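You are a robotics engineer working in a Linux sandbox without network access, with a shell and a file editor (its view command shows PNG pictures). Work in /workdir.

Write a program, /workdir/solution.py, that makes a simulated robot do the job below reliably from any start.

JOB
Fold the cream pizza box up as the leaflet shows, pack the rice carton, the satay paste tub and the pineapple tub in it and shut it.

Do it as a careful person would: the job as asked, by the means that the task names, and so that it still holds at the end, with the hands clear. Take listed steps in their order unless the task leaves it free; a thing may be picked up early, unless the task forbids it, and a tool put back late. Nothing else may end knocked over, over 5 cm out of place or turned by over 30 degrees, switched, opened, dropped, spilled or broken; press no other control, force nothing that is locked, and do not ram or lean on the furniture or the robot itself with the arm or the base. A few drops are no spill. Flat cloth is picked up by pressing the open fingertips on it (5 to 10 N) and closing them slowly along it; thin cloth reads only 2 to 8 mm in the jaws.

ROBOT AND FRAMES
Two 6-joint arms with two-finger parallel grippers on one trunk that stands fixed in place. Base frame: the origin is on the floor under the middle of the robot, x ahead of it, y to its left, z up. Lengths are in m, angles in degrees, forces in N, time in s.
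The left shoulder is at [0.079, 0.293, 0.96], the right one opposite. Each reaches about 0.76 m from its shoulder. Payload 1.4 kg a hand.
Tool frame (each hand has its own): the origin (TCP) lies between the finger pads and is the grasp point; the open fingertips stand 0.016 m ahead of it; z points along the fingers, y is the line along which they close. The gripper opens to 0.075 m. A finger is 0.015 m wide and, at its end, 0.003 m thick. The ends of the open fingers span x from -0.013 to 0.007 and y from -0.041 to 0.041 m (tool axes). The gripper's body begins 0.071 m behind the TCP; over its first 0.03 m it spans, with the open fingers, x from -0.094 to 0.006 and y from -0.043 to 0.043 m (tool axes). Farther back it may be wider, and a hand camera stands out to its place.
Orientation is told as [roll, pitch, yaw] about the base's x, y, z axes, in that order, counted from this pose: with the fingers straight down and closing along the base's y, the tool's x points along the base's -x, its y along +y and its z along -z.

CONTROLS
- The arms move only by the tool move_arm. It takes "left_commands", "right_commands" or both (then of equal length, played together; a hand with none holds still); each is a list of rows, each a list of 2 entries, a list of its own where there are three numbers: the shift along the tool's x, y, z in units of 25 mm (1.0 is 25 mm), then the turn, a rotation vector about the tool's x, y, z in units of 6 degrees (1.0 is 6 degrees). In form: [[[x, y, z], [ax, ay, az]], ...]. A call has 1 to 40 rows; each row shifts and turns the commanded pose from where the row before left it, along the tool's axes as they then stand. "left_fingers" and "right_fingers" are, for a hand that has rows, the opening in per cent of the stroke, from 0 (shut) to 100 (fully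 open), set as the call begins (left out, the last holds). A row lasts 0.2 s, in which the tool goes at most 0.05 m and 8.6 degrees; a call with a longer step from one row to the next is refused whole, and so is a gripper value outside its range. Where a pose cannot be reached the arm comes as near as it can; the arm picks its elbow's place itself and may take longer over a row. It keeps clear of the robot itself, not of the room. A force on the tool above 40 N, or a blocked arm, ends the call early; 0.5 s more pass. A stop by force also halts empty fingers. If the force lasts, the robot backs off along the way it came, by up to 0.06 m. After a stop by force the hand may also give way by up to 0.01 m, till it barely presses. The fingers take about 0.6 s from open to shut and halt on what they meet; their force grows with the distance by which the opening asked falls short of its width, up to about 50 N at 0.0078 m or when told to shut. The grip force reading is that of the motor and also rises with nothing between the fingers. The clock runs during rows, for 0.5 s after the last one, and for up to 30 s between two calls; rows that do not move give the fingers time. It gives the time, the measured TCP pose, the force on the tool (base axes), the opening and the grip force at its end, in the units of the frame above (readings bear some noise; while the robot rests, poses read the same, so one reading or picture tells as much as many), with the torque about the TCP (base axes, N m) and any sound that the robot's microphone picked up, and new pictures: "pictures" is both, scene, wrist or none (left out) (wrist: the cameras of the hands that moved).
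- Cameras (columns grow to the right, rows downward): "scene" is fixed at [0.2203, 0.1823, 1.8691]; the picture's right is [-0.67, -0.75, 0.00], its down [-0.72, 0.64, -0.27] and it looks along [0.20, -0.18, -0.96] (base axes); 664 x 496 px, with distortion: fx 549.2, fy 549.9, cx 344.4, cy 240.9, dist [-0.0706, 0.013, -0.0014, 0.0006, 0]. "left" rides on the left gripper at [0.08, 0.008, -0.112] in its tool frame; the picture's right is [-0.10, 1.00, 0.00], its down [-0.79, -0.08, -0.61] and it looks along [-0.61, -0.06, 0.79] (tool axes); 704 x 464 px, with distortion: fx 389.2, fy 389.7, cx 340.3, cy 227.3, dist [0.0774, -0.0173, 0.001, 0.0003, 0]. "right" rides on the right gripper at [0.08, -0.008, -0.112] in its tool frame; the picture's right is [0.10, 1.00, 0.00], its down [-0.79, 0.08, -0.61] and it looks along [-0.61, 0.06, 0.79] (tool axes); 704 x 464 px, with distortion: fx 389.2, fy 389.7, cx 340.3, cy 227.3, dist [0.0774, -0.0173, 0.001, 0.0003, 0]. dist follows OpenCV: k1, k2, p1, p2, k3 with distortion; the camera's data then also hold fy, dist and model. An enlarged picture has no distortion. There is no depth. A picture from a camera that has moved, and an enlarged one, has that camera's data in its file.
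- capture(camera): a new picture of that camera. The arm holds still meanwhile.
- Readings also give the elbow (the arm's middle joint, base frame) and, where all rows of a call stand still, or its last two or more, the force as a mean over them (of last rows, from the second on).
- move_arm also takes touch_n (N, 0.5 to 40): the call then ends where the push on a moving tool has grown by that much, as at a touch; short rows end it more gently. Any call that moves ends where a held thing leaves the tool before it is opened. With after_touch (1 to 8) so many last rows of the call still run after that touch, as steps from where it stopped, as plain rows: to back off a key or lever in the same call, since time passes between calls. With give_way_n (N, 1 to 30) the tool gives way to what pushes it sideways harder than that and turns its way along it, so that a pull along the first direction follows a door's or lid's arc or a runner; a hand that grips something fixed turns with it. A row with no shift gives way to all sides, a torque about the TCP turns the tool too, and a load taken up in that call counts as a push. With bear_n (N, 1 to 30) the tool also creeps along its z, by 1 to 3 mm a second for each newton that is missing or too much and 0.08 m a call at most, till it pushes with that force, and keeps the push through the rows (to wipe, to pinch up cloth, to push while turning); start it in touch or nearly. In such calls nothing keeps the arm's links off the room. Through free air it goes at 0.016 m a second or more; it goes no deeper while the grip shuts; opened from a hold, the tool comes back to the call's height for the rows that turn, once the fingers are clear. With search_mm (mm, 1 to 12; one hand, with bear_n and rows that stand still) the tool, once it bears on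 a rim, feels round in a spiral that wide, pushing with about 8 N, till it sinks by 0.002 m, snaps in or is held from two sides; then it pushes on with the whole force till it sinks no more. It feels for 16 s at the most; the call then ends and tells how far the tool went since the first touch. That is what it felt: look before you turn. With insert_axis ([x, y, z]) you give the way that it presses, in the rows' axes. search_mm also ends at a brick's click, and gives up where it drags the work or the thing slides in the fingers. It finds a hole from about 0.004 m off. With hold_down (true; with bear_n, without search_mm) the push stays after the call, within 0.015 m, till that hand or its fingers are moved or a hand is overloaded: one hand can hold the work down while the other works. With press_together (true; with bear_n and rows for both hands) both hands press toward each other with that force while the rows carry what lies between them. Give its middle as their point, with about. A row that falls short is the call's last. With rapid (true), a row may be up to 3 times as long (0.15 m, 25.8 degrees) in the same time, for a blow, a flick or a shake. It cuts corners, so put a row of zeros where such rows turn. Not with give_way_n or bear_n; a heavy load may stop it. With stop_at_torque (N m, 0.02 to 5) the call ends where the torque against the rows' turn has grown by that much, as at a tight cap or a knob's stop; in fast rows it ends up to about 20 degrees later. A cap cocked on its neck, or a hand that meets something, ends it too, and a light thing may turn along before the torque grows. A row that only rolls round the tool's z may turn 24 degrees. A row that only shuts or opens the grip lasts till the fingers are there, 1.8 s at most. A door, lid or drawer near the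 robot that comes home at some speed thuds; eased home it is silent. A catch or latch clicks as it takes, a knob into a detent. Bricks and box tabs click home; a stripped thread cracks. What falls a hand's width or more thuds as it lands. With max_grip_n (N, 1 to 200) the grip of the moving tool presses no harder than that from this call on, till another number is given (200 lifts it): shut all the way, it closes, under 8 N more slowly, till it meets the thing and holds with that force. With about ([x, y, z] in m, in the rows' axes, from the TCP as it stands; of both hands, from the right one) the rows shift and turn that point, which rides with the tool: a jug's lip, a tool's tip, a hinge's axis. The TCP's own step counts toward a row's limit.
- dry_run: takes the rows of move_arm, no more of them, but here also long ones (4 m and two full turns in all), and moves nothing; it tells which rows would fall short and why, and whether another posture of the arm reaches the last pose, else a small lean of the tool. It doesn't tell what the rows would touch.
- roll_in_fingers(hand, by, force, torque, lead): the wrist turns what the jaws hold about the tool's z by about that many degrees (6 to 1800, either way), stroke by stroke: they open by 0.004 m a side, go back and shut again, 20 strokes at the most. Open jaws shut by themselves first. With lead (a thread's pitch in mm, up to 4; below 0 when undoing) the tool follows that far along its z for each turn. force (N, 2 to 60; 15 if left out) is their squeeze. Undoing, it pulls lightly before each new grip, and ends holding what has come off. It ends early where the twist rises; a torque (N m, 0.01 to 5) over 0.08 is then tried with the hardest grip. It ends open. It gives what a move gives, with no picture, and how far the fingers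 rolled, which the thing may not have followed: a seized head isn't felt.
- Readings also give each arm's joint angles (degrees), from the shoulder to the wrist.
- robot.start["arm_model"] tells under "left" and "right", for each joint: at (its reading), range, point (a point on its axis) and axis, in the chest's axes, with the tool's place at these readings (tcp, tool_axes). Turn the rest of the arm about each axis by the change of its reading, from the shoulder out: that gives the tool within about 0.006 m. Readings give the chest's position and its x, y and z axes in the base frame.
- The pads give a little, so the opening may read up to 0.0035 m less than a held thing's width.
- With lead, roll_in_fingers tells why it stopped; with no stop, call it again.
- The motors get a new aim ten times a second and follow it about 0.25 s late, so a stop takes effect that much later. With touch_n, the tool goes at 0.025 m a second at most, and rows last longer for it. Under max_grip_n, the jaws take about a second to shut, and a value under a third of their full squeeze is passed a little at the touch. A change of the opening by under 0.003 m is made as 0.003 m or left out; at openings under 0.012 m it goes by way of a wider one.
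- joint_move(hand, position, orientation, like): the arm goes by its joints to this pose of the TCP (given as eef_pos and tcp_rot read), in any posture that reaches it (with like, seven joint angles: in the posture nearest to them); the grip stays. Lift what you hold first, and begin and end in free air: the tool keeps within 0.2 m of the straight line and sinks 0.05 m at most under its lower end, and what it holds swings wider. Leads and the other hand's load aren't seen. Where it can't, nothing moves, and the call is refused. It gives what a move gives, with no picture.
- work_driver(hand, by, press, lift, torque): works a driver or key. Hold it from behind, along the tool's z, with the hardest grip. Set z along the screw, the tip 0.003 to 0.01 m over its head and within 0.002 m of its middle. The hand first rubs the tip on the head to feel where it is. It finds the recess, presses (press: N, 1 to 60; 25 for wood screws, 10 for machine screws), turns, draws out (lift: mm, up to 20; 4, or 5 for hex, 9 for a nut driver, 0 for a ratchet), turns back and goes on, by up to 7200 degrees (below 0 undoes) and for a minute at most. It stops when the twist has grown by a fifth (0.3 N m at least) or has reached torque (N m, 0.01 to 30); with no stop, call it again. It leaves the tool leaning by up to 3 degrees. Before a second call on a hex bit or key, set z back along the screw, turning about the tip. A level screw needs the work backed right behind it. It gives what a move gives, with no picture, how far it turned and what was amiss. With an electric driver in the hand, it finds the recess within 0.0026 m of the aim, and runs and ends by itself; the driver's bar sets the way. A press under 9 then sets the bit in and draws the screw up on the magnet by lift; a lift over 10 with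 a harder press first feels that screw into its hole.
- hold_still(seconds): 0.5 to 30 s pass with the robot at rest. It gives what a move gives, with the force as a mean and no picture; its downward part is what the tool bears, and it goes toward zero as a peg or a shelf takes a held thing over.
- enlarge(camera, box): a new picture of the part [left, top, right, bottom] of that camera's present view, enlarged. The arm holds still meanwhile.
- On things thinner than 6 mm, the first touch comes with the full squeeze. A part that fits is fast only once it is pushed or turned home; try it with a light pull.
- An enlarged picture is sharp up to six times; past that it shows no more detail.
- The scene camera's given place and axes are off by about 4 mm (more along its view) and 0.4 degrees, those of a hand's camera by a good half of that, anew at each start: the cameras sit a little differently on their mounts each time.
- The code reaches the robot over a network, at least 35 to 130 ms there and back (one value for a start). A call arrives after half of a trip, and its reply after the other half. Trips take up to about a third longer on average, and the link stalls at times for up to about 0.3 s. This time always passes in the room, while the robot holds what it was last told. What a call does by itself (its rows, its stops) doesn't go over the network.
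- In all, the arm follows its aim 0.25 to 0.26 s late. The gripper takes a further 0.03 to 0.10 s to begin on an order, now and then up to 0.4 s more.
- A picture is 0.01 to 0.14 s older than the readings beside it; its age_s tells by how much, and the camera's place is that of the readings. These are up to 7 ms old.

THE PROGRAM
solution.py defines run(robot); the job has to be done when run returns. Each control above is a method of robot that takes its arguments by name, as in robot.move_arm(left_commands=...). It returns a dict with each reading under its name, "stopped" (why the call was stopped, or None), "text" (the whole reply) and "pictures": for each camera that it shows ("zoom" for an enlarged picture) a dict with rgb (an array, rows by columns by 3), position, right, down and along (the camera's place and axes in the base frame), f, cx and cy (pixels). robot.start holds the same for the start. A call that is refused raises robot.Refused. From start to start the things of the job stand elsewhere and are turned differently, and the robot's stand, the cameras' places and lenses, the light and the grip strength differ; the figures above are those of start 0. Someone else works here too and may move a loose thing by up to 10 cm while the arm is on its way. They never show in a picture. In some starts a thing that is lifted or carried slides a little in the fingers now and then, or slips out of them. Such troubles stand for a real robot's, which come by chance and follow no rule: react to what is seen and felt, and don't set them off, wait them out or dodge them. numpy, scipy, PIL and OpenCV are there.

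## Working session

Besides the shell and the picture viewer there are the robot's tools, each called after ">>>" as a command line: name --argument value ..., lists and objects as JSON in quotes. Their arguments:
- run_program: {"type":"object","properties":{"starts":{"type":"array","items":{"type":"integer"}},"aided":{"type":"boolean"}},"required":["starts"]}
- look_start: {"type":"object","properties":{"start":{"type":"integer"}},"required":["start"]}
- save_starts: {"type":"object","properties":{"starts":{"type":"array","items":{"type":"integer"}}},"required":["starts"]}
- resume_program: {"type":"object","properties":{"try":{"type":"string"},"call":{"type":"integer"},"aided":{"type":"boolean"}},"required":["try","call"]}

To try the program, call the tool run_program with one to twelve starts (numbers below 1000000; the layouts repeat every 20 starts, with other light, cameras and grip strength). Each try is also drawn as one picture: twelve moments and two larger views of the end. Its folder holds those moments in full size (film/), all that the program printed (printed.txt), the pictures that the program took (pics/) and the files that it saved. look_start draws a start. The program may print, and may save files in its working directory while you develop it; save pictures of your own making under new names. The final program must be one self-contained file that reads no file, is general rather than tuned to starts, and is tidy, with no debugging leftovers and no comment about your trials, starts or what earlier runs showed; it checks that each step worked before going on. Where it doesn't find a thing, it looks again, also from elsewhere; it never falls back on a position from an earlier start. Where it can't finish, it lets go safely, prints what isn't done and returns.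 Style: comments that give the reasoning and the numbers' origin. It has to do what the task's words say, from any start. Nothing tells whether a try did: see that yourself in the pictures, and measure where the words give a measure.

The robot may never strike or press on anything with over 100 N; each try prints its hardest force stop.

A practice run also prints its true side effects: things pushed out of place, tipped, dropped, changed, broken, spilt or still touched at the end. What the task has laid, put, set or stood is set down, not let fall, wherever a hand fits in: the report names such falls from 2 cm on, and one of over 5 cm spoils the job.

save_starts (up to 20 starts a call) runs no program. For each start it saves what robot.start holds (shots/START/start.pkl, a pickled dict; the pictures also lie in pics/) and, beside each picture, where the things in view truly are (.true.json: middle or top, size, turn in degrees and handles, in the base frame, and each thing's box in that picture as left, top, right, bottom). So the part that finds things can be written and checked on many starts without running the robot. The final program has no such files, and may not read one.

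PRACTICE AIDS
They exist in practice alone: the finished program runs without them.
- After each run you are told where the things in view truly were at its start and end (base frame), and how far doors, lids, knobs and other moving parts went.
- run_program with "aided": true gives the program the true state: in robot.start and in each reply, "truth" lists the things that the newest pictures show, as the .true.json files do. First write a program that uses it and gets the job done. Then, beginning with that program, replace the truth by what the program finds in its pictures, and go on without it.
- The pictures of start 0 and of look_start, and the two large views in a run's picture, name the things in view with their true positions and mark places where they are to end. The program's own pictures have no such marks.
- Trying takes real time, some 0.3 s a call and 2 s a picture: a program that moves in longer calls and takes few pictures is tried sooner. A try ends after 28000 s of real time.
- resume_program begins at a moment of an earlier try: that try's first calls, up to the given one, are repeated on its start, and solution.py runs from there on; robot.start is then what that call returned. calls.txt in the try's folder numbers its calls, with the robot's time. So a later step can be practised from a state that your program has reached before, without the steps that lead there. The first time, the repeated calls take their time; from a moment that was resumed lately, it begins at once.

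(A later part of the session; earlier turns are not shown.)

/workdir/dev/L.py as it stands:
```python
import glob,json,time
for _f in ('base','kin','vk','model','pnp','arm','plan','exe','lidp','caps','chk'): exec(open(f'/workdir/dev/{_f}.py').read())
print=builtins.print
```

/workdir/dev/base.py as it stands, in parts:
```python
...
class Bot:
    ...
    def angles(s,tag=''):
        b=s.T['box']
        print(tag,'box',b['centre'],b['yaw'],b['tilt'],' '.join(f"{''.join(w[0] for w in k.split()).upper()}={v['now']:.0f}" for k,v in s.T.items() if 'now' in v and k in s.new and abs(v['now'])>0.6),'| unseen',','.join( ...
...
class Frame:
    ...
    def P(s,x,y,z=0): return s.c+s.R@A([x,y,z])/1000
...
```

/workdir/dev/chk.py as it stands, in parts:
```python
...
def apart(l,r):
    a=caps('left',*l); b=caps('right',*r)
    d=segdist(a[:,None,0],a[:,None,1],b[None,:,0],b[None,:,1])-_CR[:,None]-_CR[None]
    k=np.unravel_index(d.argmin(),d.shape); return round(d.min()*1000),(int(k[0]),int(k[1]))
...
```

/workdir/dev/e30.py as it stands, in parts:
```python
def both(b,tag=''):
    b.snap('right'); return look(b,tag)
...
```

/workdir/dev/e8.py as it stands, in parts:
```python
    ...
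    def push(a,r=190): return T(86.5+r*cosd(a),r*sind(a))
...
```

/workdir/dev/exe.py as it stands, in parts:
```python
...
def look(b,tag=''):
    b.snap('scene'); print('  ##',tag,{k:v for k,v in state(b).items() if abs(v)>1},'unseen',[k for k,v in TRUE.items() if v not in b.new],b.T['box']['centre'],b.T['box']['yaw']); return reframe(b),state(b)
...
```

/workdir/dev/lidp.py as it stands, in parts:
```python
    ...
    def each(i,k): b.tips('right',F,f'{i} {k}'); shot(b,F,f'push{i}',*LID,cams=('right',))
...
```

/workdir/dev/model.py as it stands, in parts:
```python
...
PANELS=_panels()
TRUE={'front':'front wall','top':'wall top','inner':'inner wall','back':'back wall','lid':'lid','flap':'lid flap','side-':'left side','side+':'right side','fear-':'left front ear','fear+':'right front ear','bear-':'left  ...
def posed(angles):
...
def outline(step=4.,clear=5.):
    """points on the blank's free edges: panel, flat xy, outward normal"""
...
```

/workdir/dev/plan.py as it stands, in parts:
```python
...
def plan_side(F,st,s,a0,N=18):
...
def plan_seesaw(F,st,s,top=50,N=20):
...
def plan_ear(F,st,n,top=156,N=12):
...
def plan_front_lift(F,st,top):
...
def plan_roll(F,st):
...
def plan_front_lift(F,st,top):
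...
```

```bash
cd /workdir; cat > /tmp/b.py <<'EOF'
import sys
exec(open('/workdir/dev/L.py').read())
for _f in ('vk','plan'): exec(open(f'/workdir/dev/{_f}.py').read())
last=[]
def print(*a): last.append(' '.join(str(x) for x in a))
ops=[('ss+',lambda F:plan_seesaw(F,{},1)),('ss-',lambda F:plan_seesaw(F,{'side+':21},-1)),('of+',lambda F:plan_side(F,{'side+':21,'side-':21},1,21,22)),('of-',lambda F:plan_side(F,{'side+':80,'side-':21},-1,21,22))]
S0={'side+':80,'side-':82}
for n in ('fear+','fear-','bear+','bear-'): ops.append((n,lambda F,n=n:plan_ear(F,S0,n)))
S1={**S0,'fear+':88,'fear-':88,'bear+':88,'bear-':88}
ops+=[('fl',lambda F:plan_front_lift(F,S1,80)),('roll',lambda F:plan_roll(F,{**S1,'front':41}))]
for x,y,yaw in eval(sys.argv[1]):
    F=Frame((x,y),yaw); out=[]; t=time.time()
    for n,f in ops:
        try:
            W,w,H,o=f(F); d=int(last[-1].split()[-1]); out.append(f'{n} {W.h[0]}{W.cost[w]+H.cost[o]:.0f}/{d}')
        except SystemError as e: out.append(f'{n} XX')
    builtins.print(x,y,yaw,' '.join(out),f'{time.time()-t:.0f}s',flush=True)
EOF
export OMP_NUM_THREADS=1 OPENBLAS_NUM_THREADS=1
(python3 /tmp/b.py "[(.385,.04,0)]+[(.35,.235,a) for a in (0,-15,15,-30,30)]" > /tmp/b1.txt &  python3 /tmp/b.py "[(.41,.21,a) for a in (0,-15,15,-30,30)]+[(.43,.07,0)]" > /tmp/b2.txt; wait); cat /tmp/b1.txt /tmp/b2.txt
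```

```text
0.385 0.04 0 ss+ r5/25 ss- r5/23 of+ r7/27 of- r7/14 fear+ r5/22 fear- r3/46 bear+ l5/12 bear- l3/39 fl r6/23 roll r3/15 9s
0.35 0.235 0 ss+ r5/19 ss- l7/34 of+ r9/20 of- r6/14 fear+ r7/66 fear- r4/59 bear+ l5/30 bear- l6/22 fl r5/18 roll XX 8s
0.35 0.235 -15 ss+ r6/18 ss- r5/44 of+ r6/19 of- r6/15 fear+ r6/21 fear- XX bear+ l6/25 bear- l4/90 fl r4/14 roll XX 7s
0.35 0.235 15 ss+ r5/20 ss- l7/17 of+ l12/15 of- r7/12 fear+ r8/14 fear- r4/67 bear+ l4/23 bear- l11/27 fl r5/26 roll XX 7s
0.35 0.235 -30 ss+ XX ss- r4/52 of+ r5/18 of- r9/14 fear+ r6/55 fear- XX bear+ l6/53 bear- l4/101 fl XX roll XX 7s
0.35 0.235 30 ss+ r5/14 ss- l7/19 of+ XX of- r7/13 fear+ l9/11 fear- r2/64 bear+ l5/36 bear- XX fl r5/12 roll l7/-4 7s
0.41 0.21 0 ss+ r6/22 ss- l9/21 of+ XX of- r7/14 fear+ r7/14 fear- r4/60 bear+ l7/66 bear- l4/41 fl r5/17 roll XX 8s
0.41 0.21 -15 ss+ r6/16 ss- r6/51 of+ r7/22 of- r6/15 fear+ r6/58 fear- r8/23 bear+ l7/53 bear- l4/124 fl r5/15 roll XX 8s
0.41 0.21 15 ss+ r6/19 ss- l8/27 of+ XX of- r7/13 fear+ l13/25 fear- r2/63 bear+ l6/48 bear- l6/41 fl r5/17 roll XX 7s
0.41 0.21 -30 ss+ r7/18 ss- r5/54 of+ r6/20 of- r6/15 fear+ r6/55 fear- r7/31 bear+ l7/49 bear- l4/105 fl r5/21 roll XX 8s
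0.41 0.21 30 ss+ r8/47 ss- l7/27 of+ XX of- r7/14 fear+ l12/19 fear- r4/75 bear+ l6/75 bear- l7/40 fl r5/16 roll XX 7s
0.43 0.07 0 ss+ r6/24 ss- l6/30 of+ l8/21 of- r7/14 fear+ r6/23 fear- r3/64 bear+ l6/33 bear- l3/67 fl r6/24 roll r4/12 9s
```

```bash
cd /workdir; ls runs/056_start14/*.png | xargs -n1 basename | tr '\n' ' '; echo; ls runs/045_start14/*.png runs/049_start14/*.png | xargs -n1 basename | tr '\n' ' '; cat dev/mont.py; python3 dev/mont.py 056_start14 3 660 zwings zpacked lwing+rel rrice rsata lflaprel
```

```text
film.png lflap0.png lflaprel.png lwing+0.png lwing+1.png lwing+10.png lwing+13.png lwing+16.png lwing+19.png lwing+22.png lwing+4.png lwing+7.png lwing+rel.png lwing-0.png lwing-1.png lwing-10.png lwing-13.png lwing-16.png lwing-19.png lwing-4.png lwing-7.png lwing-rel.png rdown12.png rdown4.png rdown8.png rfree.png roff.png rpine.png rpush.png rrice.png rsata.png rshut100.png rshut120.png rshut130.png rshut140.png rshut150.png rshut161.png rshut165.png rshut169.png rshut173.png rshut70.png sflap1.png sflap10.png sflap13.png sflap16.png sflap19.png sflap22.png sflap25.png sflap4.png sflap7.png zend.png zflap.png zpacked.png zwings.png 
film.png rpinch0.png rpinch1.png rpinch2.png rpinch3.png rpinchrel.png rroll0.png rroll1.png rroll2.png rroll3.png rroll4.png rroll5.png rroll6.png rroll7.png rroll8.png rroll9.png zend.png film.png rpinch0.png rpinch1.png rpinchrel.png rrelax10_30.png rrelax22_10.png rrelax22_13.png rrelax22_18.png rrelax22_30.png rrelax22_4.png rrelax22_7.png rroll0.png rroll1.png rroll10.png rroll11.png rroll2.png rroll3.png rroll4.png rroll5.png rroll6.png rroll7.png rroll8.png rroll9.png zend.png import sys,cv2,numpy as np,glob,os
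# mont.py DIR cols width names...
d=sys.argv[1]; d=sorted(glob.glob('/workdir/runs/*'))[-1] if d=='last' else (glob.glob(f'/workdir/runs/{d}*')[0] if not os.path.isdir(d) else d)
cols=int(sys.argv[2]); w=int(sys.argv[3]); ims=[]
for n in sys.argv[4:]:
    for f in sorted(glob.glob(f'{d}/{n}.png'),key=os.path.getmtime):
        im=cv2.imread(f); g=im.mean(); 
        if g<90: im=(255*(im/255.)**(np.log(.37)/np.log(g/255))).astype(np.uint8)
        im=cv2.resize(im,(w,int(w*0.7)),interpolation=cv2.INTER_AREA); cv2.putText(im,os.path.basename(f)[:-4],(4,16),0,0.55,(0,0,255),2); ims.append(im)
while len(ims)%cols: ims.append(ims[0]*0)
cv2.imwrite('/workdir/v/g.png',np.vstack([np.hstack(ims[k:k+cols]) for k in range(0,len(ims),cols)]))
```

View /workdir/v/g.png

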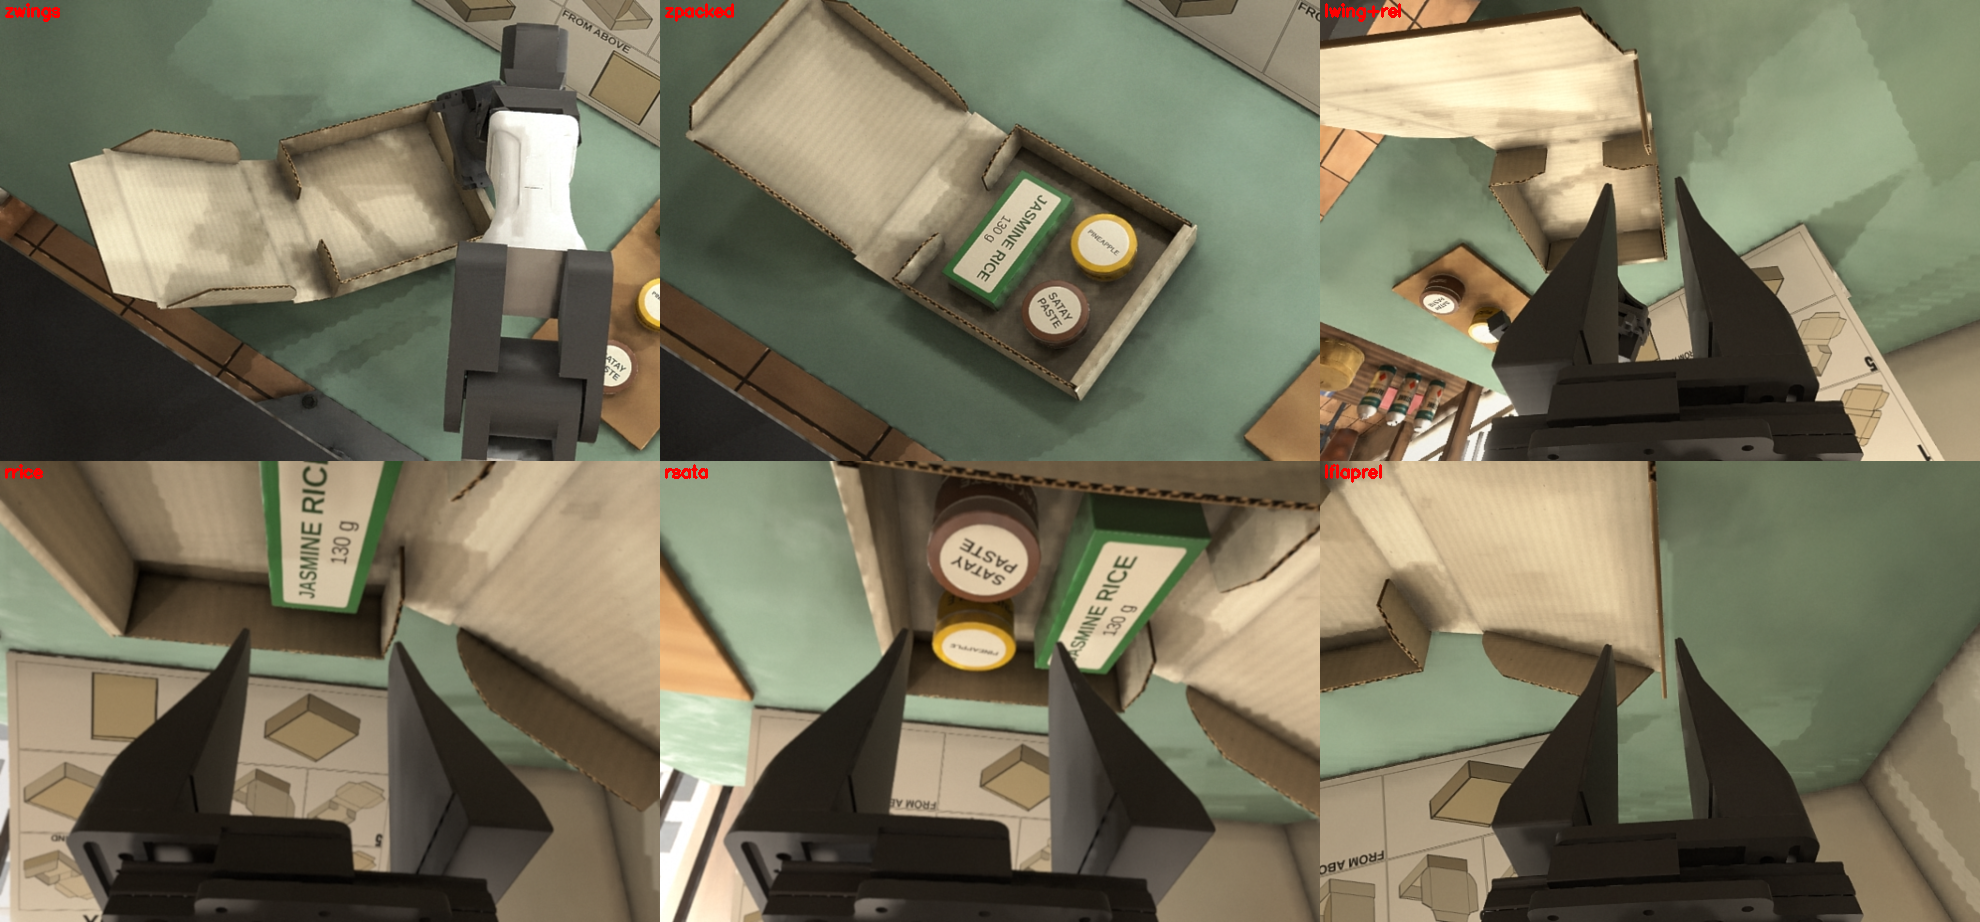

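```bash
mkdir -p /workdir/src; cd /workdir/src; cat > a_base.py <<'EOF'
"""Folds the pizza box, packs the rice kit in it and shuts it.

The order is the leaflet's: sides, ears, front wall, inner wall, back wall and lid, wings and flap; then the three
things go in and the lid comes down. Folded card springs back, so each crease is bent well past its angle while
the other hand holds the box. Before each step the box is measured with the cameras, and the step is repeated
if the pictures afterwards show that it fell short.

Units: the base frame is in m; places on the box (its "flat" and "box" frames) are in mm; angles are in degrees.
"""
import cv2
import numpy as np
from scipy.ndimage import distance_transform_edt, map_coordinates
from scipy.spatial import ConvexHull
from scipy.spatial.transform import Rotation

A = np.array
X, Y, UP = np.eye(3)
TABLE = 0.74                # height of the table top, m


class Setback(Exception):
    """A step did not go as meant; it may be tried again after a new look."""


class NoWay(Setback):
    """The arms cannot do a step where the box now lies."""


class GiveUp(Exception):
    """The job cannot be finished."""


# ---------------------------------------------------------------------------------------------------- geometry

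def sind(a):
    return np.sin(np.radians(a))


def cosd(a):
    return np.cos(np.radians(a))


def dot(a, b):
    return (a * b).sum(-1)


def col(a):
    return np.asarray(a)[..., None]


def norm(v):
    return np.linalg.norm(v, axis=-1)


def unit(v):
    return v / col(norm(v))


def apply(R, v):
    return (R @ col(v))[..., 0]


def heading(a):
    """Level unit vector at this angle from x."""
    return np.stack([cosd(a), sind(a), 0 * sind(a)], -1)


def turn(axis, angle=1.0):
    """Rotation matrices about unit axes (or by rotation vectors, in degrees)."""
    v = np.asarray(axis, float) * col(angle)
    return Rotation.from_rotvec(v.reshape(-1, 3), degrees=True).as_matrix().reshape(v.shape + (3,))


def turned(R, Q):
    """Rotation vector from R to Q, in R's axes."""
    return Rotation.from_matrix(R.T @ Q).as_rotvec(degrees=True)


def axes(z, x):
    """Tool axes with the fingers along z and the camera's side toward x."""
    z = unit(z)
    x = unit(x - z * col(dot(x, z)))
    return np.stack([x, np.cross(z + 0 * x, x), z + 0 * x], -1)


def grid(*values):
    """All combinations of the values, one array for each."""
    return [g.ravel().astype(float) for g in np.meshgrid(*values, indexing='ij')]


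def steps(a, b, most):
    """From a to b in equal steps no longer than most."""
    return np.linspace(a, b, int(abs(b - a) / most) + 2)


def thinned(points, cell):
    return points[np.unique((points / cell).round().astype(int), axis=0, return_index=True)[1]]


def segment_gap(a0, a1, b0, b1):
    """Least distance between the segments a0-a1 and b0-b1."""
    u, v, r = a1 - a0, b1 - b0, a0 - b0
    uu, vv, uv, ur, vr = dot(u, u) + 1e-12, dot(v, v) + 1e-12, dot(u, v), dot(u, r), dot(v, r)
    s = np.clip((uv * vr - ur * vv) / (uu * vv - uv * uv + 1e-14), 0, 1)
    t = np.clip((uv * s + vr) / vv, 0, 1)
    s = np.clip((uv * t - ur) / uu, 0, 1)
    return norm(r + u * col(s) - v * col(t))


class Frame:
    """Where the box lies: origin under the middle of its base, x across, y toward the lid.

    With a tilt it stands on the foot of its front wall, the back raised; x and y still name the untilted place.
    """

    def __init__(self, x, y, yaw, tilt=0.0):
        self.place = A([x, y, yaw, tilt], float)
        level = turn(UP, yaw)
        self.R = level @ turn(X, tilt)
        self.origin = A([x, y, TABLE]) + (level - self.R) @ A([0, -0.088, 0])
        self.ex, self.ey, self.ez = self.R.T

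    def at(self, *mm):
        """Base frame point(s) for box coordinates: at(x, y, z) or at(array)."""
        return self.origin + A(mm if len(mm) > 1 else mm[0], float) @ self.R.T / 1000

    def local(self, p):
        return (p - self.origin) @ self.R * 1000

    def moved(self, dx=0.0, dy=0.0, dyaw=0.0):
        return Frame(*(self.place + [dx, dy, dyaw, 0]))


# -------------------------------------------------------------------------------------------------- kinematics
# Closed-form model of the arms, with the lengths that robot.start["arm_model"] gives. It is needed to weigh
# thousands of hand postures at once, and to turn a wanted force into a command.

SIDE = {'left': 1, 'right': -1}
UPPER_ARM, FOREARM, WRIST, HAND, HAND_OFFSET, ELBOW_KINK = 0.264, 0.2522, 0.074, 0.1665, 0.0437, 13.76
Q_MIN, Q_MAX = A([-148, -88, 2, -88, 2, -118]), A([173, 118, 175, 88, 178, 118])    # 2 degrees inside the ranges
STIFFNESS = A([80, 80, 80, 10, 10, 10.])    # N m/rad by which each joint pulls toward its command
DOWN = np.diag([-1., 1, -1])                # the tool's axes at roll, pitch and yaw 0
TIP = A([0, 0, 0.016])                      # the shut fingertips in the tool frame


def shoulder(side):
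    return A([0.06, 0.3 * side, 0.96])


def ik(side, p, R):
    """Joint angles for tool poses, and the margin to the nearest limit (degrees; 2.5 mm of reach count as one)."""
    x, z = R[..., 0], R[..., 2]
    w = p - HAND_OFFSET * x - HAND * z - shoulder(side)
    swing = np.degrees(np.arctan2(w[..., 1], w[..., 0]))
    out = heading(swing)
    bend = np.degrees(np.arcsin(np.clip(dot(z, np.cross(UP, out)), -1, 1)))
    pitch = np.degrees(np.arctan2(dot(z, out), -z[..., 2]))
    ahead = col(cosd(pitch)) * out + col(sind(pitch)) * UP
    far, high = dot(w, out) - WRIST * sind(pitch) - 0.02, w[..., 2] + WRIST * cosd(pitch)
    spare = UPPER_ARM + FOREARM - np.hypot(far, high)
    span = UPPER_ARM + FOREARM - np.maximum(spare, 1e-6)
    opening = np.arccos(np.clip((UPPER_ARM ** 2 + span ** 2 - FOREARM ** 2) / (2 * UPPER_ARM * span), -1, 1))
    upper = 90 - np.degrees(np.arctan2(high, far) + opening)
    fore = np.degrees(np.arctan2(far - UPPER_ARM * sind(upper), high - UPPER_ARM * cosd(upper))) % 360 + ELBOW_KINK
    roll = np.degrees(np.arctan2(dot(np.cross(ahead, x), z), -dot(ahead, x)))
    q = np.stack([-side * swing, upper, fore - upper, 180 - pitch - fore, 90 + side * bend, side * roll], -1)
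    return q, np.minimum(np.minimum(q - Q_MIN, Q_MAX - q).min(-1), spare * 400)


class Posture:
    """The links of an arm at joint angles q (any number of them): tool pose p, R, Jacobian J and link frames."""

    def __init__(self, side, q):
        out = heading(-side * q[..., 0])
        across = np.cross(UP, out)
        upper, fore, wrist = (col(sind(a)) * out + col(cosd(a)) * UP for a in
                              (q[..., 1], q[..., 1] + q[..., 2] - ELBOW_KINK, q[..., 1:4].sum(-1)))
        j2 = shoulder(side) + 0.02 * out
        j3 = j2 + UPPER_ARM * upper
        j4 = j3 + FOREARM * fore
        j5 = j4 + WRIST * wrist
        ahead = np.cross(wrist, across)
        z = col(sind(q[..., 4])) * wrist - side * col(cosd(q[..., 4])) * across
        x = -col(cosd(q[..., 5])) * ahead + side * col(sind(q[..., 5])) * np.cross(z, ahead)
        self.p, self.R = j5 + HAND_OFFSET * x + HAND * z, axes(z, x)
        joints = ((-side * UP, shoulder(side)), (across, j2), (across, j3), (across, j4), (side * ahead, j5),
                  (-side * z, j5))
        self.J = np.stack([np.concatenate([np.cross(a, self.p - o), a + 0 * z], -1) for a, o in joints], -1)
        self.links = [(j4, fore, np.cross(across, fore)), (j5, wrist, -ahead), (j5, z, -ahead), (self.p, z, x),
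                      (j3, upper, across)]

    def torques(self, force, tip):
        """Joint torques with which the tool point tip pushes with this force."""
        force = force + 0 * self.p
        wrench = np.concatenate([force, np.cross(apply(self.R, tip), force)], -1)
        return apply(np.swapaxes(self.J, -1, -2), wrench)

    def pull(self, force, tip):
        """How far the joints' commands must lie beyond this posture for that push."""
        return np.degrees(self.torques(force, tip) / STIFFNESS)

    def capsules(self, gap):
        """End points of the capsules that stand for the arm, shape (..., capsule, 2, 3)."""
        origins = np.stack([o for o, _, _ in self.links], -2)[..., CAPSULE_LINK, :]
        frames = np.stack([axes(z, x) for _, z, x in self.links], -3)[..., CAPSULE_LINK, :, :]
        ends = CAPSULE_ENDS + (CAPSULE_JAW * gap / 2)[:, None, None] * Y
        return (ends @ np.swapaxes(frames, -1, -2) + origins[..., None, :]).astype(np.float32)


def _capsules():
    """Link, jaw, two ends and radius (mm), measured in pictures of the arm and with dry_run."""
    rows = [(4, 0, (0, 0, -264), (0, 0, 0), 38), (0, 0, (-35, -35, -250), (-15, 7, -35), 35),
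            (0, 0, (0, -9, 9), (-5, 11, 7), 39), (1, 0, (-5, 21, -54), (-15, -9, -24), 28),
            (1, 0, (-72, 0, -1), (8, 0, -2), 33), (2, 0, (0, 0, 0), (0, 0, 60), 30),
            (3, 0, (-44, -44, -96), (-44, 44, -96), 3), (3, 0, (-21, 0, -134), (79, 0, -118), 6),
            (3, 0, (86, 0, -110), (97, 0, -124), 12), (3, 0, (-91, -46, -83), (-91, 46, -83), 3),
            (3, 0, (-4, -45, -77), (-4, 45, -77), 3)]
    for s in (-1, 1):
        rows += [(3, 0, (-91, 46 * s, -83), (-4, 45 * s, -77), 3), (3, s, (8, 2 * s, 18), (-3, 16 * s, -48), 2),
                 (3, s, (-3, 4 * s, 14), (-88, 11 * s, -48), 2), (3, s, (13, 29 * s, -43), (-96, 24 * s, -53), 2),
                 (3, s, (0, 3 * s, 14), (-96, 24 * s, -53), 2), (3, s, (5, 3 * s, 14), (10, 27 * s, -45), 2)]
    link, jaw, a, b, radius = (A(c) for c in zip(*rows))
    return link, jaw, np.stack([a, b], 1) / 1000, radius / 1000


CAPSULE_LINK, CAPSULE_JAW, CAPSULE_ENDS, CAPSULE_RADIUS = _capsules()
OUTER = CAPSULE_LINK % 4 > 0                # wrist and hand: the parts that come near the table and the trunk


def arms_gap(a, b):
    """Least distance between two arms, given as capsules."""
    d = segment_gap(a[..., :, None, 0, :], a[..., :, None, 1, :], b[..., None, :, 0, :], b[..., None, :, 1, :])
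    return (d - CAPSULE_RADIUS[:, None] - CAPSULE_RADIUS).min((-1, -2))


def trunk_gap(capsules):
    """Distance of wrist and hand from the trunk's plate and the arms' feet, where move_arm would stop them."""
    x, y, z = np.moveaxis(capsules[..., OUTER, :, :], -1, 0)
    plate = np.hypot(np.maximum(x - 0.163, 0), np.maximum(z - 0.865, 0))
    foot = np.hypot(np.maximum(np.hypot(x - 0.06, abs(y) - 0.3) - 0.125, 0), np.maximum(z - 1.0, 0))
    return (np.minimum(plate, foot) - col(CAPSULE_RADIUS[OUTER])).min((-1, -2))


def block(x, y, z):
    return np.stack(grid(x, y, z), -1)


# The hand as convex pieces (tool frame, mm). A finger is a wedge that widens away from the camera's side.
FINGER = A([(6, 0, 16), (-6, 0, 16), (6, 3, 16), (-6, 3, 16), (7, 0, -52), (7, 25, -52), (-94, 0, -35),
            (-94, 0, -52), (-94, 20, -35), (-94, 25, -52)], float)
PALM = [block((-94, 6), (-43, 43), (-55, -101)), block((-76, -12), (-32, 32), (-101, -200)),
        block((68, 102), (-22, 22), (-100, -138)), block((-20, 70), (-9, 9), (-114, -142))]
FINGER_FACES, *PALM_FACES = (np.unique(ConvexHull(v / 1000).equations.round(6), axis=0).astype(np.float32)
                             for v in [FINGER] + PALM)
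HAND_CORNERS = np.vstack([block((-94,), (-24, 24), (-36,)), block((7,), (-26, 26), (-48,)),
                          block((-94, 6), (-43, 43), (-60,)), block((100,), (-21, 21), (-105, -135))]) / 1000


def hand_gap(p, R, gap, points, tip=None, spare=0.0):
    """Least distance from the hand, at each pose, to the points; those within spare of tip may touch a finger."""
    v = ((points - p[..., None, :]) @ R).astype(np.float32)

    def outside(faces, v):
        return (v @ faces[:, :3].T + faces[:, 3]).max(-1)

    mirrored = v.copy()
    mirrored[..., 1] = abs(v[..., 1]) - gap / 2
    finger = outside(FINGER_FACES, mirrored)
    if spare:
        finger = np.where(norm(v - tip[..., None, :]) < spare, 1, finger)
    return np.min([finger] + [outside(faces, v) for faces in PALM_FACES], 0).min(-1, initial=1)

EOF
cat > b_box.py <<'EOF'

# ----------------------------------------------------------------------------------------------------- the box
# The blank's die line, measured in enlarged pictures (mm, flat frame). "-" is the side at x < 0.

CARD = 3.0                  # thickness, mm
WALL = 45.0                 # from a wall's crease to its top, mm


class Panel:
    """One flat piece of the blank: it turns about axis through pivot, and folds up for angles above 0."""

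    def __init__(self, parent, pivot, axis, outline):
        self.parent, self.pivot, self.axis, self.outline = parent, A([*pivot, CARD / 2]), axis, A(outline, float)
        along = unit(np.roll(self.outline, -1, 0) - self.outline)
        self.normals = np.c_[along[:, 1], -along[:, 0]]
        self.offsets = dot(self.normals, self.outline)
        low, high = self.outline.min(0), self.outline.max(0)
        inner = np.stack(grid(*(np.arange(a + 3.5, b, 8) for a, b in zip(low, high))), -1)
        self.inner = inner[self.depth(inner) > 0]
        rim = [np.linspace(a, b, int(norm(b - a) / 4) + 1, endpoint=False)
               for a, b in zip(self.outline, np.roll(self.outline, -1, 0))]
        points = np.vstack([self.inner] + rim)
        self.points = np.c_[points, np.full(len(points), CARD / 2)]

    def depth(self, flat):
        """How far these points lie inside the outline (below 0: outside)."""
        return (self.offsets - flat[..., :2] @ self.normals.T).min(-1)


def _panels():
    def mirrored(half):
        return half + [(-x, y) for x, y in half[::-1]]

    panels = {
        'base': Panel(None, (0, 0), X, mirrored([(81.5, -86.5), (81.5, 86.5)])),
        'front': Panel('base', (0, -86.5), -X, mirrored([(83, -131.5), (83, -92), (81.5, -86.5)])),
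        'top': Panel('front', (0, -131.5), -X, mirrored([(78.7, -138.5), (78.7, -131.5)])),
        'inner': Panel('top', (0, -138.5), -X, mirrored([(75.8, -181.5), (78.7, -138.5)])),
        'back': Panel('base', (0, 86.5), X, mirrored([(81.5, 86.5), (81.5, 131.5)])),
        'lid': Panel('back', (0, 131.5), X, mirrored([(77.5, 131.5), (77.5, 294.6)])),
        'flap': Panel('lid', (0, 294.6), X, mirrored([(72, 294.6), (60.5, 331)]))}
    for s, mark in ((-1, '-'), (1, '+')):
        def sided(points):
            return [(s * x, y) for x, y in points][::s]

        panels['side' + mark] = Panel('base', (s * 81.5, 0), -s * Y, sided(
            [(81.5, -83.5), (126.3, -83.5), (126.3, 83.5), (81.5, 83.5)]))
        panels['front ear' + mark] = Panel('side' + mark, (0, -83.3), -X, sided(
            [(84.5, -142), (115, -142), (124.7, -122), (124.7, -83.5), (84.5, -83.5)]))
        panels['back ear' + mark] = Panel('side' + mark, (0, 83.3), X, sided(
            [(84.5, 83.5), (124.7, 83.5), (124.7, 115.5), (115, 135.3), (84.5, 135.3)]))
        panels['wing' + mark] = Panel('lid', (s * 77, 0), -s * Y, sided(
            [(77, 138), (84.5, 139.3), (92, 144.3), (99, 152.5), (106.5, 164.3), (113.7, 178.7), (113.7, 273),
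             (77, 286.7)]))
    return panels


PANELS = _panels()
CREASES = list(PANELS)[1:]
MARK = {-1: '-', 1: '+'}


def family(name):
    """A panel and all that hang on it."""
    return [name] + [n for child, panel in PANELS.items() if panel.parent == name for n in family(child)]


def apart_from(*names):
    return [n for n in PANELS if not any(n in family(name) for name in names)]


class Box:
    """The box at one moment: its frame and the angle of each crease."""

    def __init__(self, frame, angles=None):
        self.frame, self.angles, self._placed = frame, {**dict.fromkeys(CREASES, 0.0), **(angles or {})}, {}

    def __getitem__(self, crease):
        return self.angles[crease]

    def bent(self, angles):
        return Box(self.frame, {**self.angles, **angles})

    def put(self, frame):
        return Box(frame, self.angles)

    def placed(self, name):
        """Axes and origin of the flat frame as it rides on this panel."""
        if name not in self._placed:
            panel = PANELS[name]
            if panel.parent:
                R, o = self.placed(panel.parent)
                Q = turn(panel.axis, self.angles[name])
                self._placed[name] = R @ Q, o + R @ (panel.pivot - Q @ panel.pivot) / 1000
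            else:
                self._placed[name] = self.frame.R, self.frame.origin
        return self._placed[name]

    def at(self, name, flat):
        """Where the points of a panel are; flat z runs from 0 on the outer face to CARD on the inner one."""
        R, o = self.placed(name)
        return o + np.asarray(flat, float) @ R.T / 1000

    def cloud(self, names=PANELS):
        return np.vstack([self.at(n, PANELS[n].points) for n in names])

    def raised(self, names=PANELS):
        """The points that stand higher than flat card: what a hand could run into."""
        points = self.cloud(names)
        return thinned(points[points[:, 2] > TABLE + 0.005], 0.005)

    def hides(self, eye, points, slack=0.004):
        """Whether card lies between the eye and each point."""
        hidden = np.zeros(points.shape[:-1], bool)
        for name, panel in PANELS.items():
            R, o = self.placed(name)
            a, b = (eye - o) @ R * 1000 - UP * CARD / 2, (points - o) @ R * 1000 - UP * CARD / 2
            t = a[2] / np.where(a[2] == b[..., 2], 1e-9, a[2] - b[..., 2])
            between = (t > 0) & (t < 1) & (abs(b[..., 2]) > slack * 500) & ((1 - t) * norm(b - a) > slack * 1000)
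            hidden[between] |= panel.depth(a + (b[between] - a) * col(t[between])) > -0.5
        return hidden


def _rims():
    """Points along the cut edges of each panel, with the outward normals there; narrow slits are left out."""
    tabs = Panel(None, (0, 0), X, [(-64, -186), (64, -186), (64, -182), (-64, -182)])   # the inner wall's two tabs
    rims = {}
    for name, panel in PANELS.items():
        points, normals = [], []
        for a, b, n in zip(panel.outline, np.roll(panel.outline, -1, 0), panel.normals):
            count = int((norm(b - a) - 3) / 4) + 1
            for p in a + (b - a) * col((np.arange(count) + 1) / (count + 1)):
                joined = any(other.depth(p + n * 0.8) > 0 for other in PANELS.values())
                if norm(b - a) > 6 and not joined and not (abs(p[0]) > 26 and tabs.depth(p + n * 2) > 0):
                    points.append(p)
                    normals.append(n)
        rims[name] = (np.c_[np.reshape(v, (-1, 2)), np.zeros(len(v))] for v in (points, normals))
    return {name: tuple(v) for name, v in rims.items()}


RIMS = _rims()

EOF
cat > /tmp/c.py <<'EOF'
import pickle
for f in ('a_base','b_box'): exec(open(f'/workdir/src/{f}.py').read())
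for s in range(20):
    st=pickle.load(open(f'/workdir/shots/{s}/start.pkl','rb'))
    o=[]
    for h,sg in SIDE.items():
        p=A(st[h+'_eef_pos']); R=Rotation.from_euler('xyz',st[h+'_tcp_rot'],degrees=True).as_matrix()@DOWN
        q,m=ik(sg,p,R); P=Posture(sg,q); c=st['pictures'][h]
        o.append((abs(q-np.delete(st[h+'_joint angles'],2)).max().round(2),norm(P.p-p).round(5),norm(turned(P.R,R)).round(3),((c['position']-p)@R*1000).round(1).tolist(),p.round(2).tolist()))
    print(s,o,np.round(st['pictures']['scene']['position'],2))
print(st.keys(),{k:v for k,v in c.items() if k!='rgb'}); print({n:len(v[0]) for n,v in RIMS.items()})
EOF
python3 /tmp/c.py | sed 's/np.float64//g'
```

```text
0 [((0.07), (0.0), (0.0), [79.2, 7.9, -111.1], [0.35, 0.18, 0.95]), ((0.07), (0.0), (0.0), [79.1, -7.4, -111.6], [0.27, -0.46, 0.99])] [0.22 0.18 1.87]
1 [((0.11), (0.0), (0.0), [79.4, 8.1, -111.4], [0.3, 0.15, 1.02]), ((0.09), (0.0), (0.0), [79.6, -7.3, -111.7], [0.3, -0.14, 1.0])] [ 0.18 -0.05  1.78]
2 [((0.07), (0.0), (0.0), [79.5, 7.7, -110.9], [0.27, -0.0, 0.95]), ((0.1), (0.0), (0.0), [78.8, -7.6, -111.6], [0.33, -0.33, 0.95])] [ 0.14 -0.24  1.71]
3 [((0.09), (0.0), (0.0), [79.3, 7.8, -110.9], [0.31, 0.14, 0.97]), ((0.09), (0.0), (0.0), [78.9, -8.7, -111.6], [0.32, -0.11, 0.95])] [0.24 0.39 1.74]
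4 [((0.08), (0.0), (0.0), [79.4, 7.6, -111.3], [0.26, 0.07, 0.99]), ((0.12), (0.0), (0.0), [78.9, -8.0, -111.7], [0.29, -0.17, 1.0])] [ 0.07 -0.72  1.29]
5 [((0.06), (0.0), (0.0), [79.5, 7.5, -111.2], [0.27, 0.04, 0.95]), ((0.16), (0.0), (0.0), [79.4, -8.6, -111.5], [0.29, -0.26, 0.95])] [0.04 0.53 1.44]
6 [((0.07), (0.0), (0.0), [79.3, 7.8, -110.9], [0.35, 0.19, 0.95]), ((0.17), (0.0), (0.0), [80.2, -8.9, -111.5], [0.27, -0.45, 1.0])] [-0.1  -0.19  2.17]
7 [((0.11), (0.0), (0.0), [79.6, 8.1, -111.1], [0.29, 0.17, 0.99]), ((0.1), (0.0), (0.0), [79.2, -7.1, -111.3], [0.32, -0.1, 0.95])] [0.2  0.57 2.06]
8 [((0.07), (0.0), (0.0), [79.4, 8.0, -110.8], [0.31, 0.12, 0.99]), ((0.15), (0.0), (0.0), [79.2, -6.8, -111.5], [0.26, -0.47, 1.01])] [ 0.12 -0.16  1.84]
9 [((0.06), (0.0), (0.0), [79.6, 7.7, -111.3], [0.32, 0.1, 0.96]), ((0.07), (0.0), (0.0), [79.8, -7.4, -111.8], [0.3, -0.15, 0.97])] [ 0.01 -0.01  1.48]
10 [((0.07), (0.0), (0.0), [79.4, 7.9, -111.1], [0.27, 0.02, 0.95]), ((0.15), (0.0), (0.0), [78.3, -7.7, -111.4], [0.29, -0.27, 0.95])] [0.07 0.68 1.45]
11 [((0.09), (0.0), (0.0), [79.3, 8.0, -111.2], [0.27, 0.02, 0.95]), ((0.09), (0.0), (0.0), [79.0, -6.9, -111.5], [0.29, -0.27, 0.98])] [0.06 0.26 2.08]
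12 [((0.07), (0.0), (0.0), [79.3, 7.9, -111.2], [0.26, 0.09, 1.01]), ((0.11), (0.0), (0.0), [78.9, -6.9, -111.6], [0.33, -0.22, 0.95])] [0.23 0.64 1.6 ]
13 [((0.1), (0.0), (0.0), [79.1, 7.7, -110.7], [0.32, 0.09, 0.95]), ((0.06), (0.0), (0.0), [79.0, -8.4, -111.4], [0.31, -0.12, 0.98])] [0.25 0.36 1.78]
14 [((0.07), (0.0), (0.0), [79.5, 7.5, -111.3], [0.33, 0.08, 0.95]), ((0.12), (0.0), (0.0), [80.0, -8.6, -111.3], [0.37, -0.25, 0.95])] [ 0.19 -0.19  1.72]
15 [((0.12), (0.0), (0.0), [79.4, 7.5, -111.3], [0.27, 0.05, 0.95]), ((0.1), (0.0), (0.0), [80.0, -8.1, -111.4], [0.23, -0.5, 1.02])] [0.32 0.23 1.84]
16 [((0.12), (0.0), (0.0), [79.9, 7.8, -110.7], [0.33, 0.22, 0.95]), ((0.06), (0.0), (0.0), [80.1, -6.9, -111.4], [0.25, -0.1, 1.02])] [0.17 0.77 1.57]
17 [((0.06), (0.0), (0.0), [79.5, 7.6, -111.2], [0.31, 0.12, 0.95]), ((0.04), (0.0), (0.0), [80.3, -8.5, -111.6], [0.32, -0.54, 0.95])] [0.03 0.67 1.56]
18 [((0.07), (0.0), (0.0), [79.3, 8.0, -111.3], [0.36, 0.16, 0.95]), ((0.11), (0.0), (0.0), [79.2, -6.9, -111.6], [0.28, -0.44, 0.95])] [ 0.04 -0.41  1.68]
19 [((0.06), (0.0), (0.0), [79.6, 8.2, -110.9], [0.3, 0.15, 0.98]), ((0.14), (0.0), (0.0), [79.3, -6.6, -111.4], [0.32, -0.08, 0.95])] [0.22 0.53 1.76]
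dict_keys(['stopped', 'text', 't', 'left_eef_pos', 'left_tcp_rot', 'left_ft_force', 'left_moment', 'left_finger_gap', 'left_grip_force', 'left_joint angles', 'left_elbow', 'right_eef_pos', 'right_tcp_rot', 'right_ft_force', 'right_moment', 'right_finger_gap', 'right_grip_force', 'right_joint angles', 'right_elbow', 'chest position', 'chest axes', 'pictures', 'arm_model']) {'position': array([ 0.2443, -0.0875,  1.0647]), 'right': array([-0.1005,  0.9949,  0.0081]), 'down': array([0.7865, 0.0744, 0.6131]), 'along': array([ 0.6094,  0.068 , -0.7899]), 'f': 389.2, 'cx': 340.3, 'cy': 227.3, 'fy': 389.7, 'dist': array([ 0.0774, -0.0173,  0.001 ,  0.0003,  0.    ]), 'model': 'radial', 'age_s': 0.026}
{'base': 0, 'front': 22, 'top': 4, 'inner': 42, 'back': 24, 'lid': 8, 'flap': 48, 'side-': 42, 'front ear-': 35, 'back ear-': 33, 'wing-': 46, 'side+': 42, 'front ear+': 35, 'back ear+': 33, 'wing+': 46}
```

```bash
cd /workdir; cat runs/*/log.txt | grep -E '>>|STOP' | sed -E 's/[-0-9.]+/#/g' | cut -c1-330 | sort | uniq -c | sort -rn | head -40
```

```text
     27    >> left hand out of reach, approached as far as the arm can: row # (row #: joint # at its end (# is at the shoulder); short by # m and # degrees)
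     10    >> stops so far: #, the hardest at # N
     10    >> left hand out of reach, approached as far as the arm can: row # (row #: the arm would meet the other arm; short by # m and # degrees)
      8 STOP stopped in row # (right hand): the held thing left the tool; the commanded pose is now the measured one
      8    >> stopped in row # (right hand): the held thing left the tool; the commanded pose is now the measured one
      8    >> right hand out of reach, approached as far as the arm can: row # (row #: the arm would meet the other arm; short by # m and # degrees)
      5    >> right hand out of reach, approached as far as the arm can: row # (row #: the arm would meet the robot's body; short by # m and # degrees)
      4    >> right hand out of reach, approached as far as the arm can: row # (row #: joint # at its end (# is at the shoulder); short by # m and # degrees)
      3    >> left hand out of reach, approached as far as the arm can: row # (row #: the arm would meet the robot's body; short by # m and # degrees)
      2 STOP stopped in row # (right hand): the arm was blocked (hand on something outside); the commanded pose is now the measured one
      2    >> stops so far: #
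      2    >> stopped in row # (right hand): the arm was blocked (hand on something outside); the commanded pose is now the measured one
      2    >> left hand out of reach, approached as far as the arm can: row # (row #: the arm is stretched; short by # m and # degrees)
      2    >> heard: click, click
      1 STOP stopped in row # (right hand): the force on the tool passed its limit at # N (the readings are from after the stop); the commanded pose is now the measured one
      1 STOP stopped in row # (left hand): the held thing left the tool; the commanded pose is now the measured one
      1 STOP stopped in row # (left hand): the force on the tool passed its limit at # N (the readings are from after the stop); the commanded pose is now the measured one
      1    >> the right forearm leant on something, up to # N
      1    >> stopped in row # (right hand): the force on the tool passed its limit at # N (the readings are from after the stop); the commanded pose is now the measured one
      1    >> stopped in row # (left hand): the held thing left the tool; the commanded pose is now the measured one
      1    >> stopped in row # (left hand): the force on the tool passed its limit at # N (the readings are from after the stop); the commanded pose is now the measured one
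      1    >> left hand out of reach, approached as far as the arm can: row # (row #: the arm can't take that pose from this posture; short by # m and # degrees)
```

```bash
cd /workdir/src; cat > c_arm.py <<'EOF'

# ---------------------------------------------------------------------------------------------------- the arms

STROKE = 0.075              # the gripper's full opening, m
YIELD = 0.0006              # m/N by which a loaded fingertip trails even its reading, as the hand's camera shows
NO_FORCE = np.zeros(3)


class Aim:
    """A true pose of the tool, and the force with which its point tip is to push there."""

    def __init__(self, p, R, force=NO_FORCE, tip=TIP):
        self.p, self.R, self.force, self.tip = p, R, force, tip

    @classmethod
    def at(cls, point, R, force=NO_FORCE, tip=TIP):
        """The pose that puts tip at this point."""
        return cls(point - apply(R, tip), R, force, tip)

    @property
    def point(self):
        return self.p + apply(self.R, self.tip)

    def off(self, shift=0.0, force=NO_FORCE):
        """The same posture, shifted, with another force (none if left out)."""
        return Aim(self.p + shift, self.R, force, self.tip)

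    def back(self, distance):
        """Drawn back along the fingers."""
        return self.off(-self.R[..., 2] * distance)


def bend(q, side, errors):
    """True minus read joint angles: a zero error for each joint, and a sag in step with the hand's weight on it."""
    return errors[:6] + errors[6:12] * Posture(side, q).torques(-10 * UP, A([-0.044, 0, -0.1]))


def line(start, end, step, swing=7.0):
    """Poses from start (left out) to end, at most step and swing apart."""
    (p, R), (q, Q) = start, end
    w = turned(R, Q)
    n = int(max(norm(q - p) / step, norm(w) / swing)) + 1
    return [(p + (q - p) * k / n, R @ turn(w * k / n)) for k in range(1, n + 1)]


class Arm:
    """One arm, led in true coordinates. It has no force sensor, but its joints are springs of known stiffness, so a
    push is made by commanding a pose beyond the contact."""

    def __init__(self, rig, name):
        self.rig, self.name, self.side = rig, name, SIDE[name]
        self.errors = np.zeros(18)      # see bend(); the last six are those of the camera's mount
        self.trim = np.zeros(6)         # what the joints' friction asks for at present
        self.command, self.in_step = self.read_pose(), False
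        self.aim, self.opening = Aim(*self.command), STROKE

    @property
    def other(self):
        return self.rig.right if self is self.rig.left else self.rig.left

    def read(self, what):
        return np.asarray(self.rig.reply[f'{self.name}_{what}'])

    def read_pose(self):
        return self.read('eef_pos'), Rotation.from_euler('xyz', self.read('tcp_rot'), degrees=True).as_matrix() @ DOWN

    def joints(self):
        """The true joint angles."""
        q = ik(self.side, *self.read_pose())[0]
        return q + bend(q, self.side, self.errors)

    def now(self):
        posture = Posture(self.side, self.joints())
        return Aim(posture.p, posture.R, tip=self.aim.tip)

    def bodies(self):
        """Capsules of the arm as it stands and as it is commanded: move_arm keeps clear of both."""
        q = A([self.joints(), ik(self.side, *self.command)[0]])
        return Posture(self.side, q).capsules(self.read('finger_gap'))

    def order(self, aim):
        """The pose to command for an aim."""
        q = ik(self.side, aim.p, aim.R)[0]
        q = q - bend(q, self.side, self.errors) + self.trim + Posture(self.side, q).pull(aim.force, aim.tip)
        posture = Posture(self.side, np.clip(q, Q_MIN - 1.5, Q_MAX + 1.5))
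        return posture.p, posture.R

    def move(self, *aims, opening=None, step=0.03, rest=0, **options):
        self.rig.move({self: aims}, {} if opening is None else {self: opening}, step, rest, **options)

    def grip(self, opening, **options):
        self.move(self.aim, opening=opening, rest=3, **options)

    def settle(self, rounds=2, within=0.0008):
        """In free air: takes out what friction has left between the aim and the arm."""
        for _ in range(rounds):
            now = self.now()
            if norm(now.point - self.aim.point) < within and norm(turned(now.R, self.aim.R)) < 0.7:
                break
            self.trim = np.clip(self.trim + 0.8 * (ik(self.side, self.aim.p, self.aim.R)[0] - self.joints()), -2, 2)
            self.move(self.aim)

    def lead(self, aims, within=0.003, tries=3, most=14.0):
        """Through aims against a resistance that is only roughly known: at each, the command is advanced by what the
        tip still lacks, as long as the push stays under most (N). Returns what it lacks at the last."""
        resting = self.trim
        for aim in aims:
            aim = aim.off(aim.force * YIELD, aim.force)
            q = ik(self.side, aim.p, aim.R)[0]
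            posture = Posture(self.side, q)
            for _ in range(tries):
                self.move(aim, step=0.02)
                trim = self.trim + 0.7 * (q - self.joints())
                torques = STIFFNESS * np.radians(trim + posture.pull(aim.force, aim.tip))
                if norm(np.linalg.solve(posture.J.T, torques)[:3]) < max(most, norm(aim.force) + 3):
                    self.trim = trim
                lack = norm(self.now().point - aim.point)
                if lack < within:
                    break
        self.trim = resting
        return lack

    def get_in_step(self):
        """Rows are relative, so the commanded pose has to be known exactly; joint_move sets it outright."""
        p, R = self.command
        q = np.insert(ik(self.side, p, R)[0], 2, 0)
        rot = Rotation.from_matrix(R @ DOWN).as_euler('xyz', degrees=True)
        self.rig.reply = self.rig.robot.joint_move(hand=self.name, position=p.tolist(), orientation=rot.tolist(),
                                                   like=q.tolist())
        self.in_step = True


class Rig:
    """The robot: both arms, the last reply and what the microphone has heard."""

    def __init__(self, robot):
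        self.robot, self.reply, self.clicks = robot, robot.start, 0
        self.left, self.right = self.arms = Arm(self, 'left'), Arm(self, 'right')

    def move(self, ways, openings, step=0.03, rest=0, **options):
        """Leads one arm or both through their aims, and lets rest more rows pass there."""
        poses = {}
        for arm, aims in ways.items():
            poses[arm] = [arm.command]
            for aim in aims:
                poses[arm] += line(poses[arm][-1], arm.order(aim), step)
            arm.aim, arm.opening = aims[-1], openings.get(arm, arm.opening)
        count = max(len(p) for p in poses.values()) - 1 + rest
        poses = {arm: (p + p[-1:] * count)[1:count + 1] for arm, p in poses.items()}
        while count:
            done = self._play({arm: p[:40] for arm, p in poses.items()}, options)
            poses = {arm: p[done:] for arm, p in poses.items()}
            count -= done

    def _play(self, poses, options):
        """One call of move_arm. Returns how many of the poses are behind."""
        call = {}
        for arm, way in poses.items():
            call[arm.name + '_fingers'] = float(np.clip(arm.opening / STROKE * 100, 0, 100))
            call[arm.name + '_commands'] = [[((q - p) @ R / 0.025).tolist(), (turned(R, Q) / 6).tolist()]
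                                            for (p, R), (q, Q) in zip([arm.command] + way, way)]
        self.reply = self.robot.move_arm(**call, **options)
        text, stopped = self.reply['text'], self.reply['stopped']
        self.clicks += sum(row.count('click') for row in text.splitlines() if row.startswith('heard'))
        for arm, way in poses.items():
            arm.command = arm.read_pose() if stopped else way[-1]
        if stopped and 'left the tool' in stopped:
            # Card that gives way between the fingers counts as a lost hold; the callers check their grips themselves.
            for arm, way in poses.items():
                for pose in line(arm.command, way[-1], 0.02)[:40]:
                    pass
            raise Setback(stopped)
        if stopped:
            raise Setback(stopped)
        if 'out of reach' in text:
            for arm in poses:
                arm.in_step = False
            raise Setback('an arm fell short of its way')
        return len(way)

    def wait(self, seconds):
        self.reply = self.robot.hold_still(seconds=seconds)

EOF
```

```text
(no output)
```

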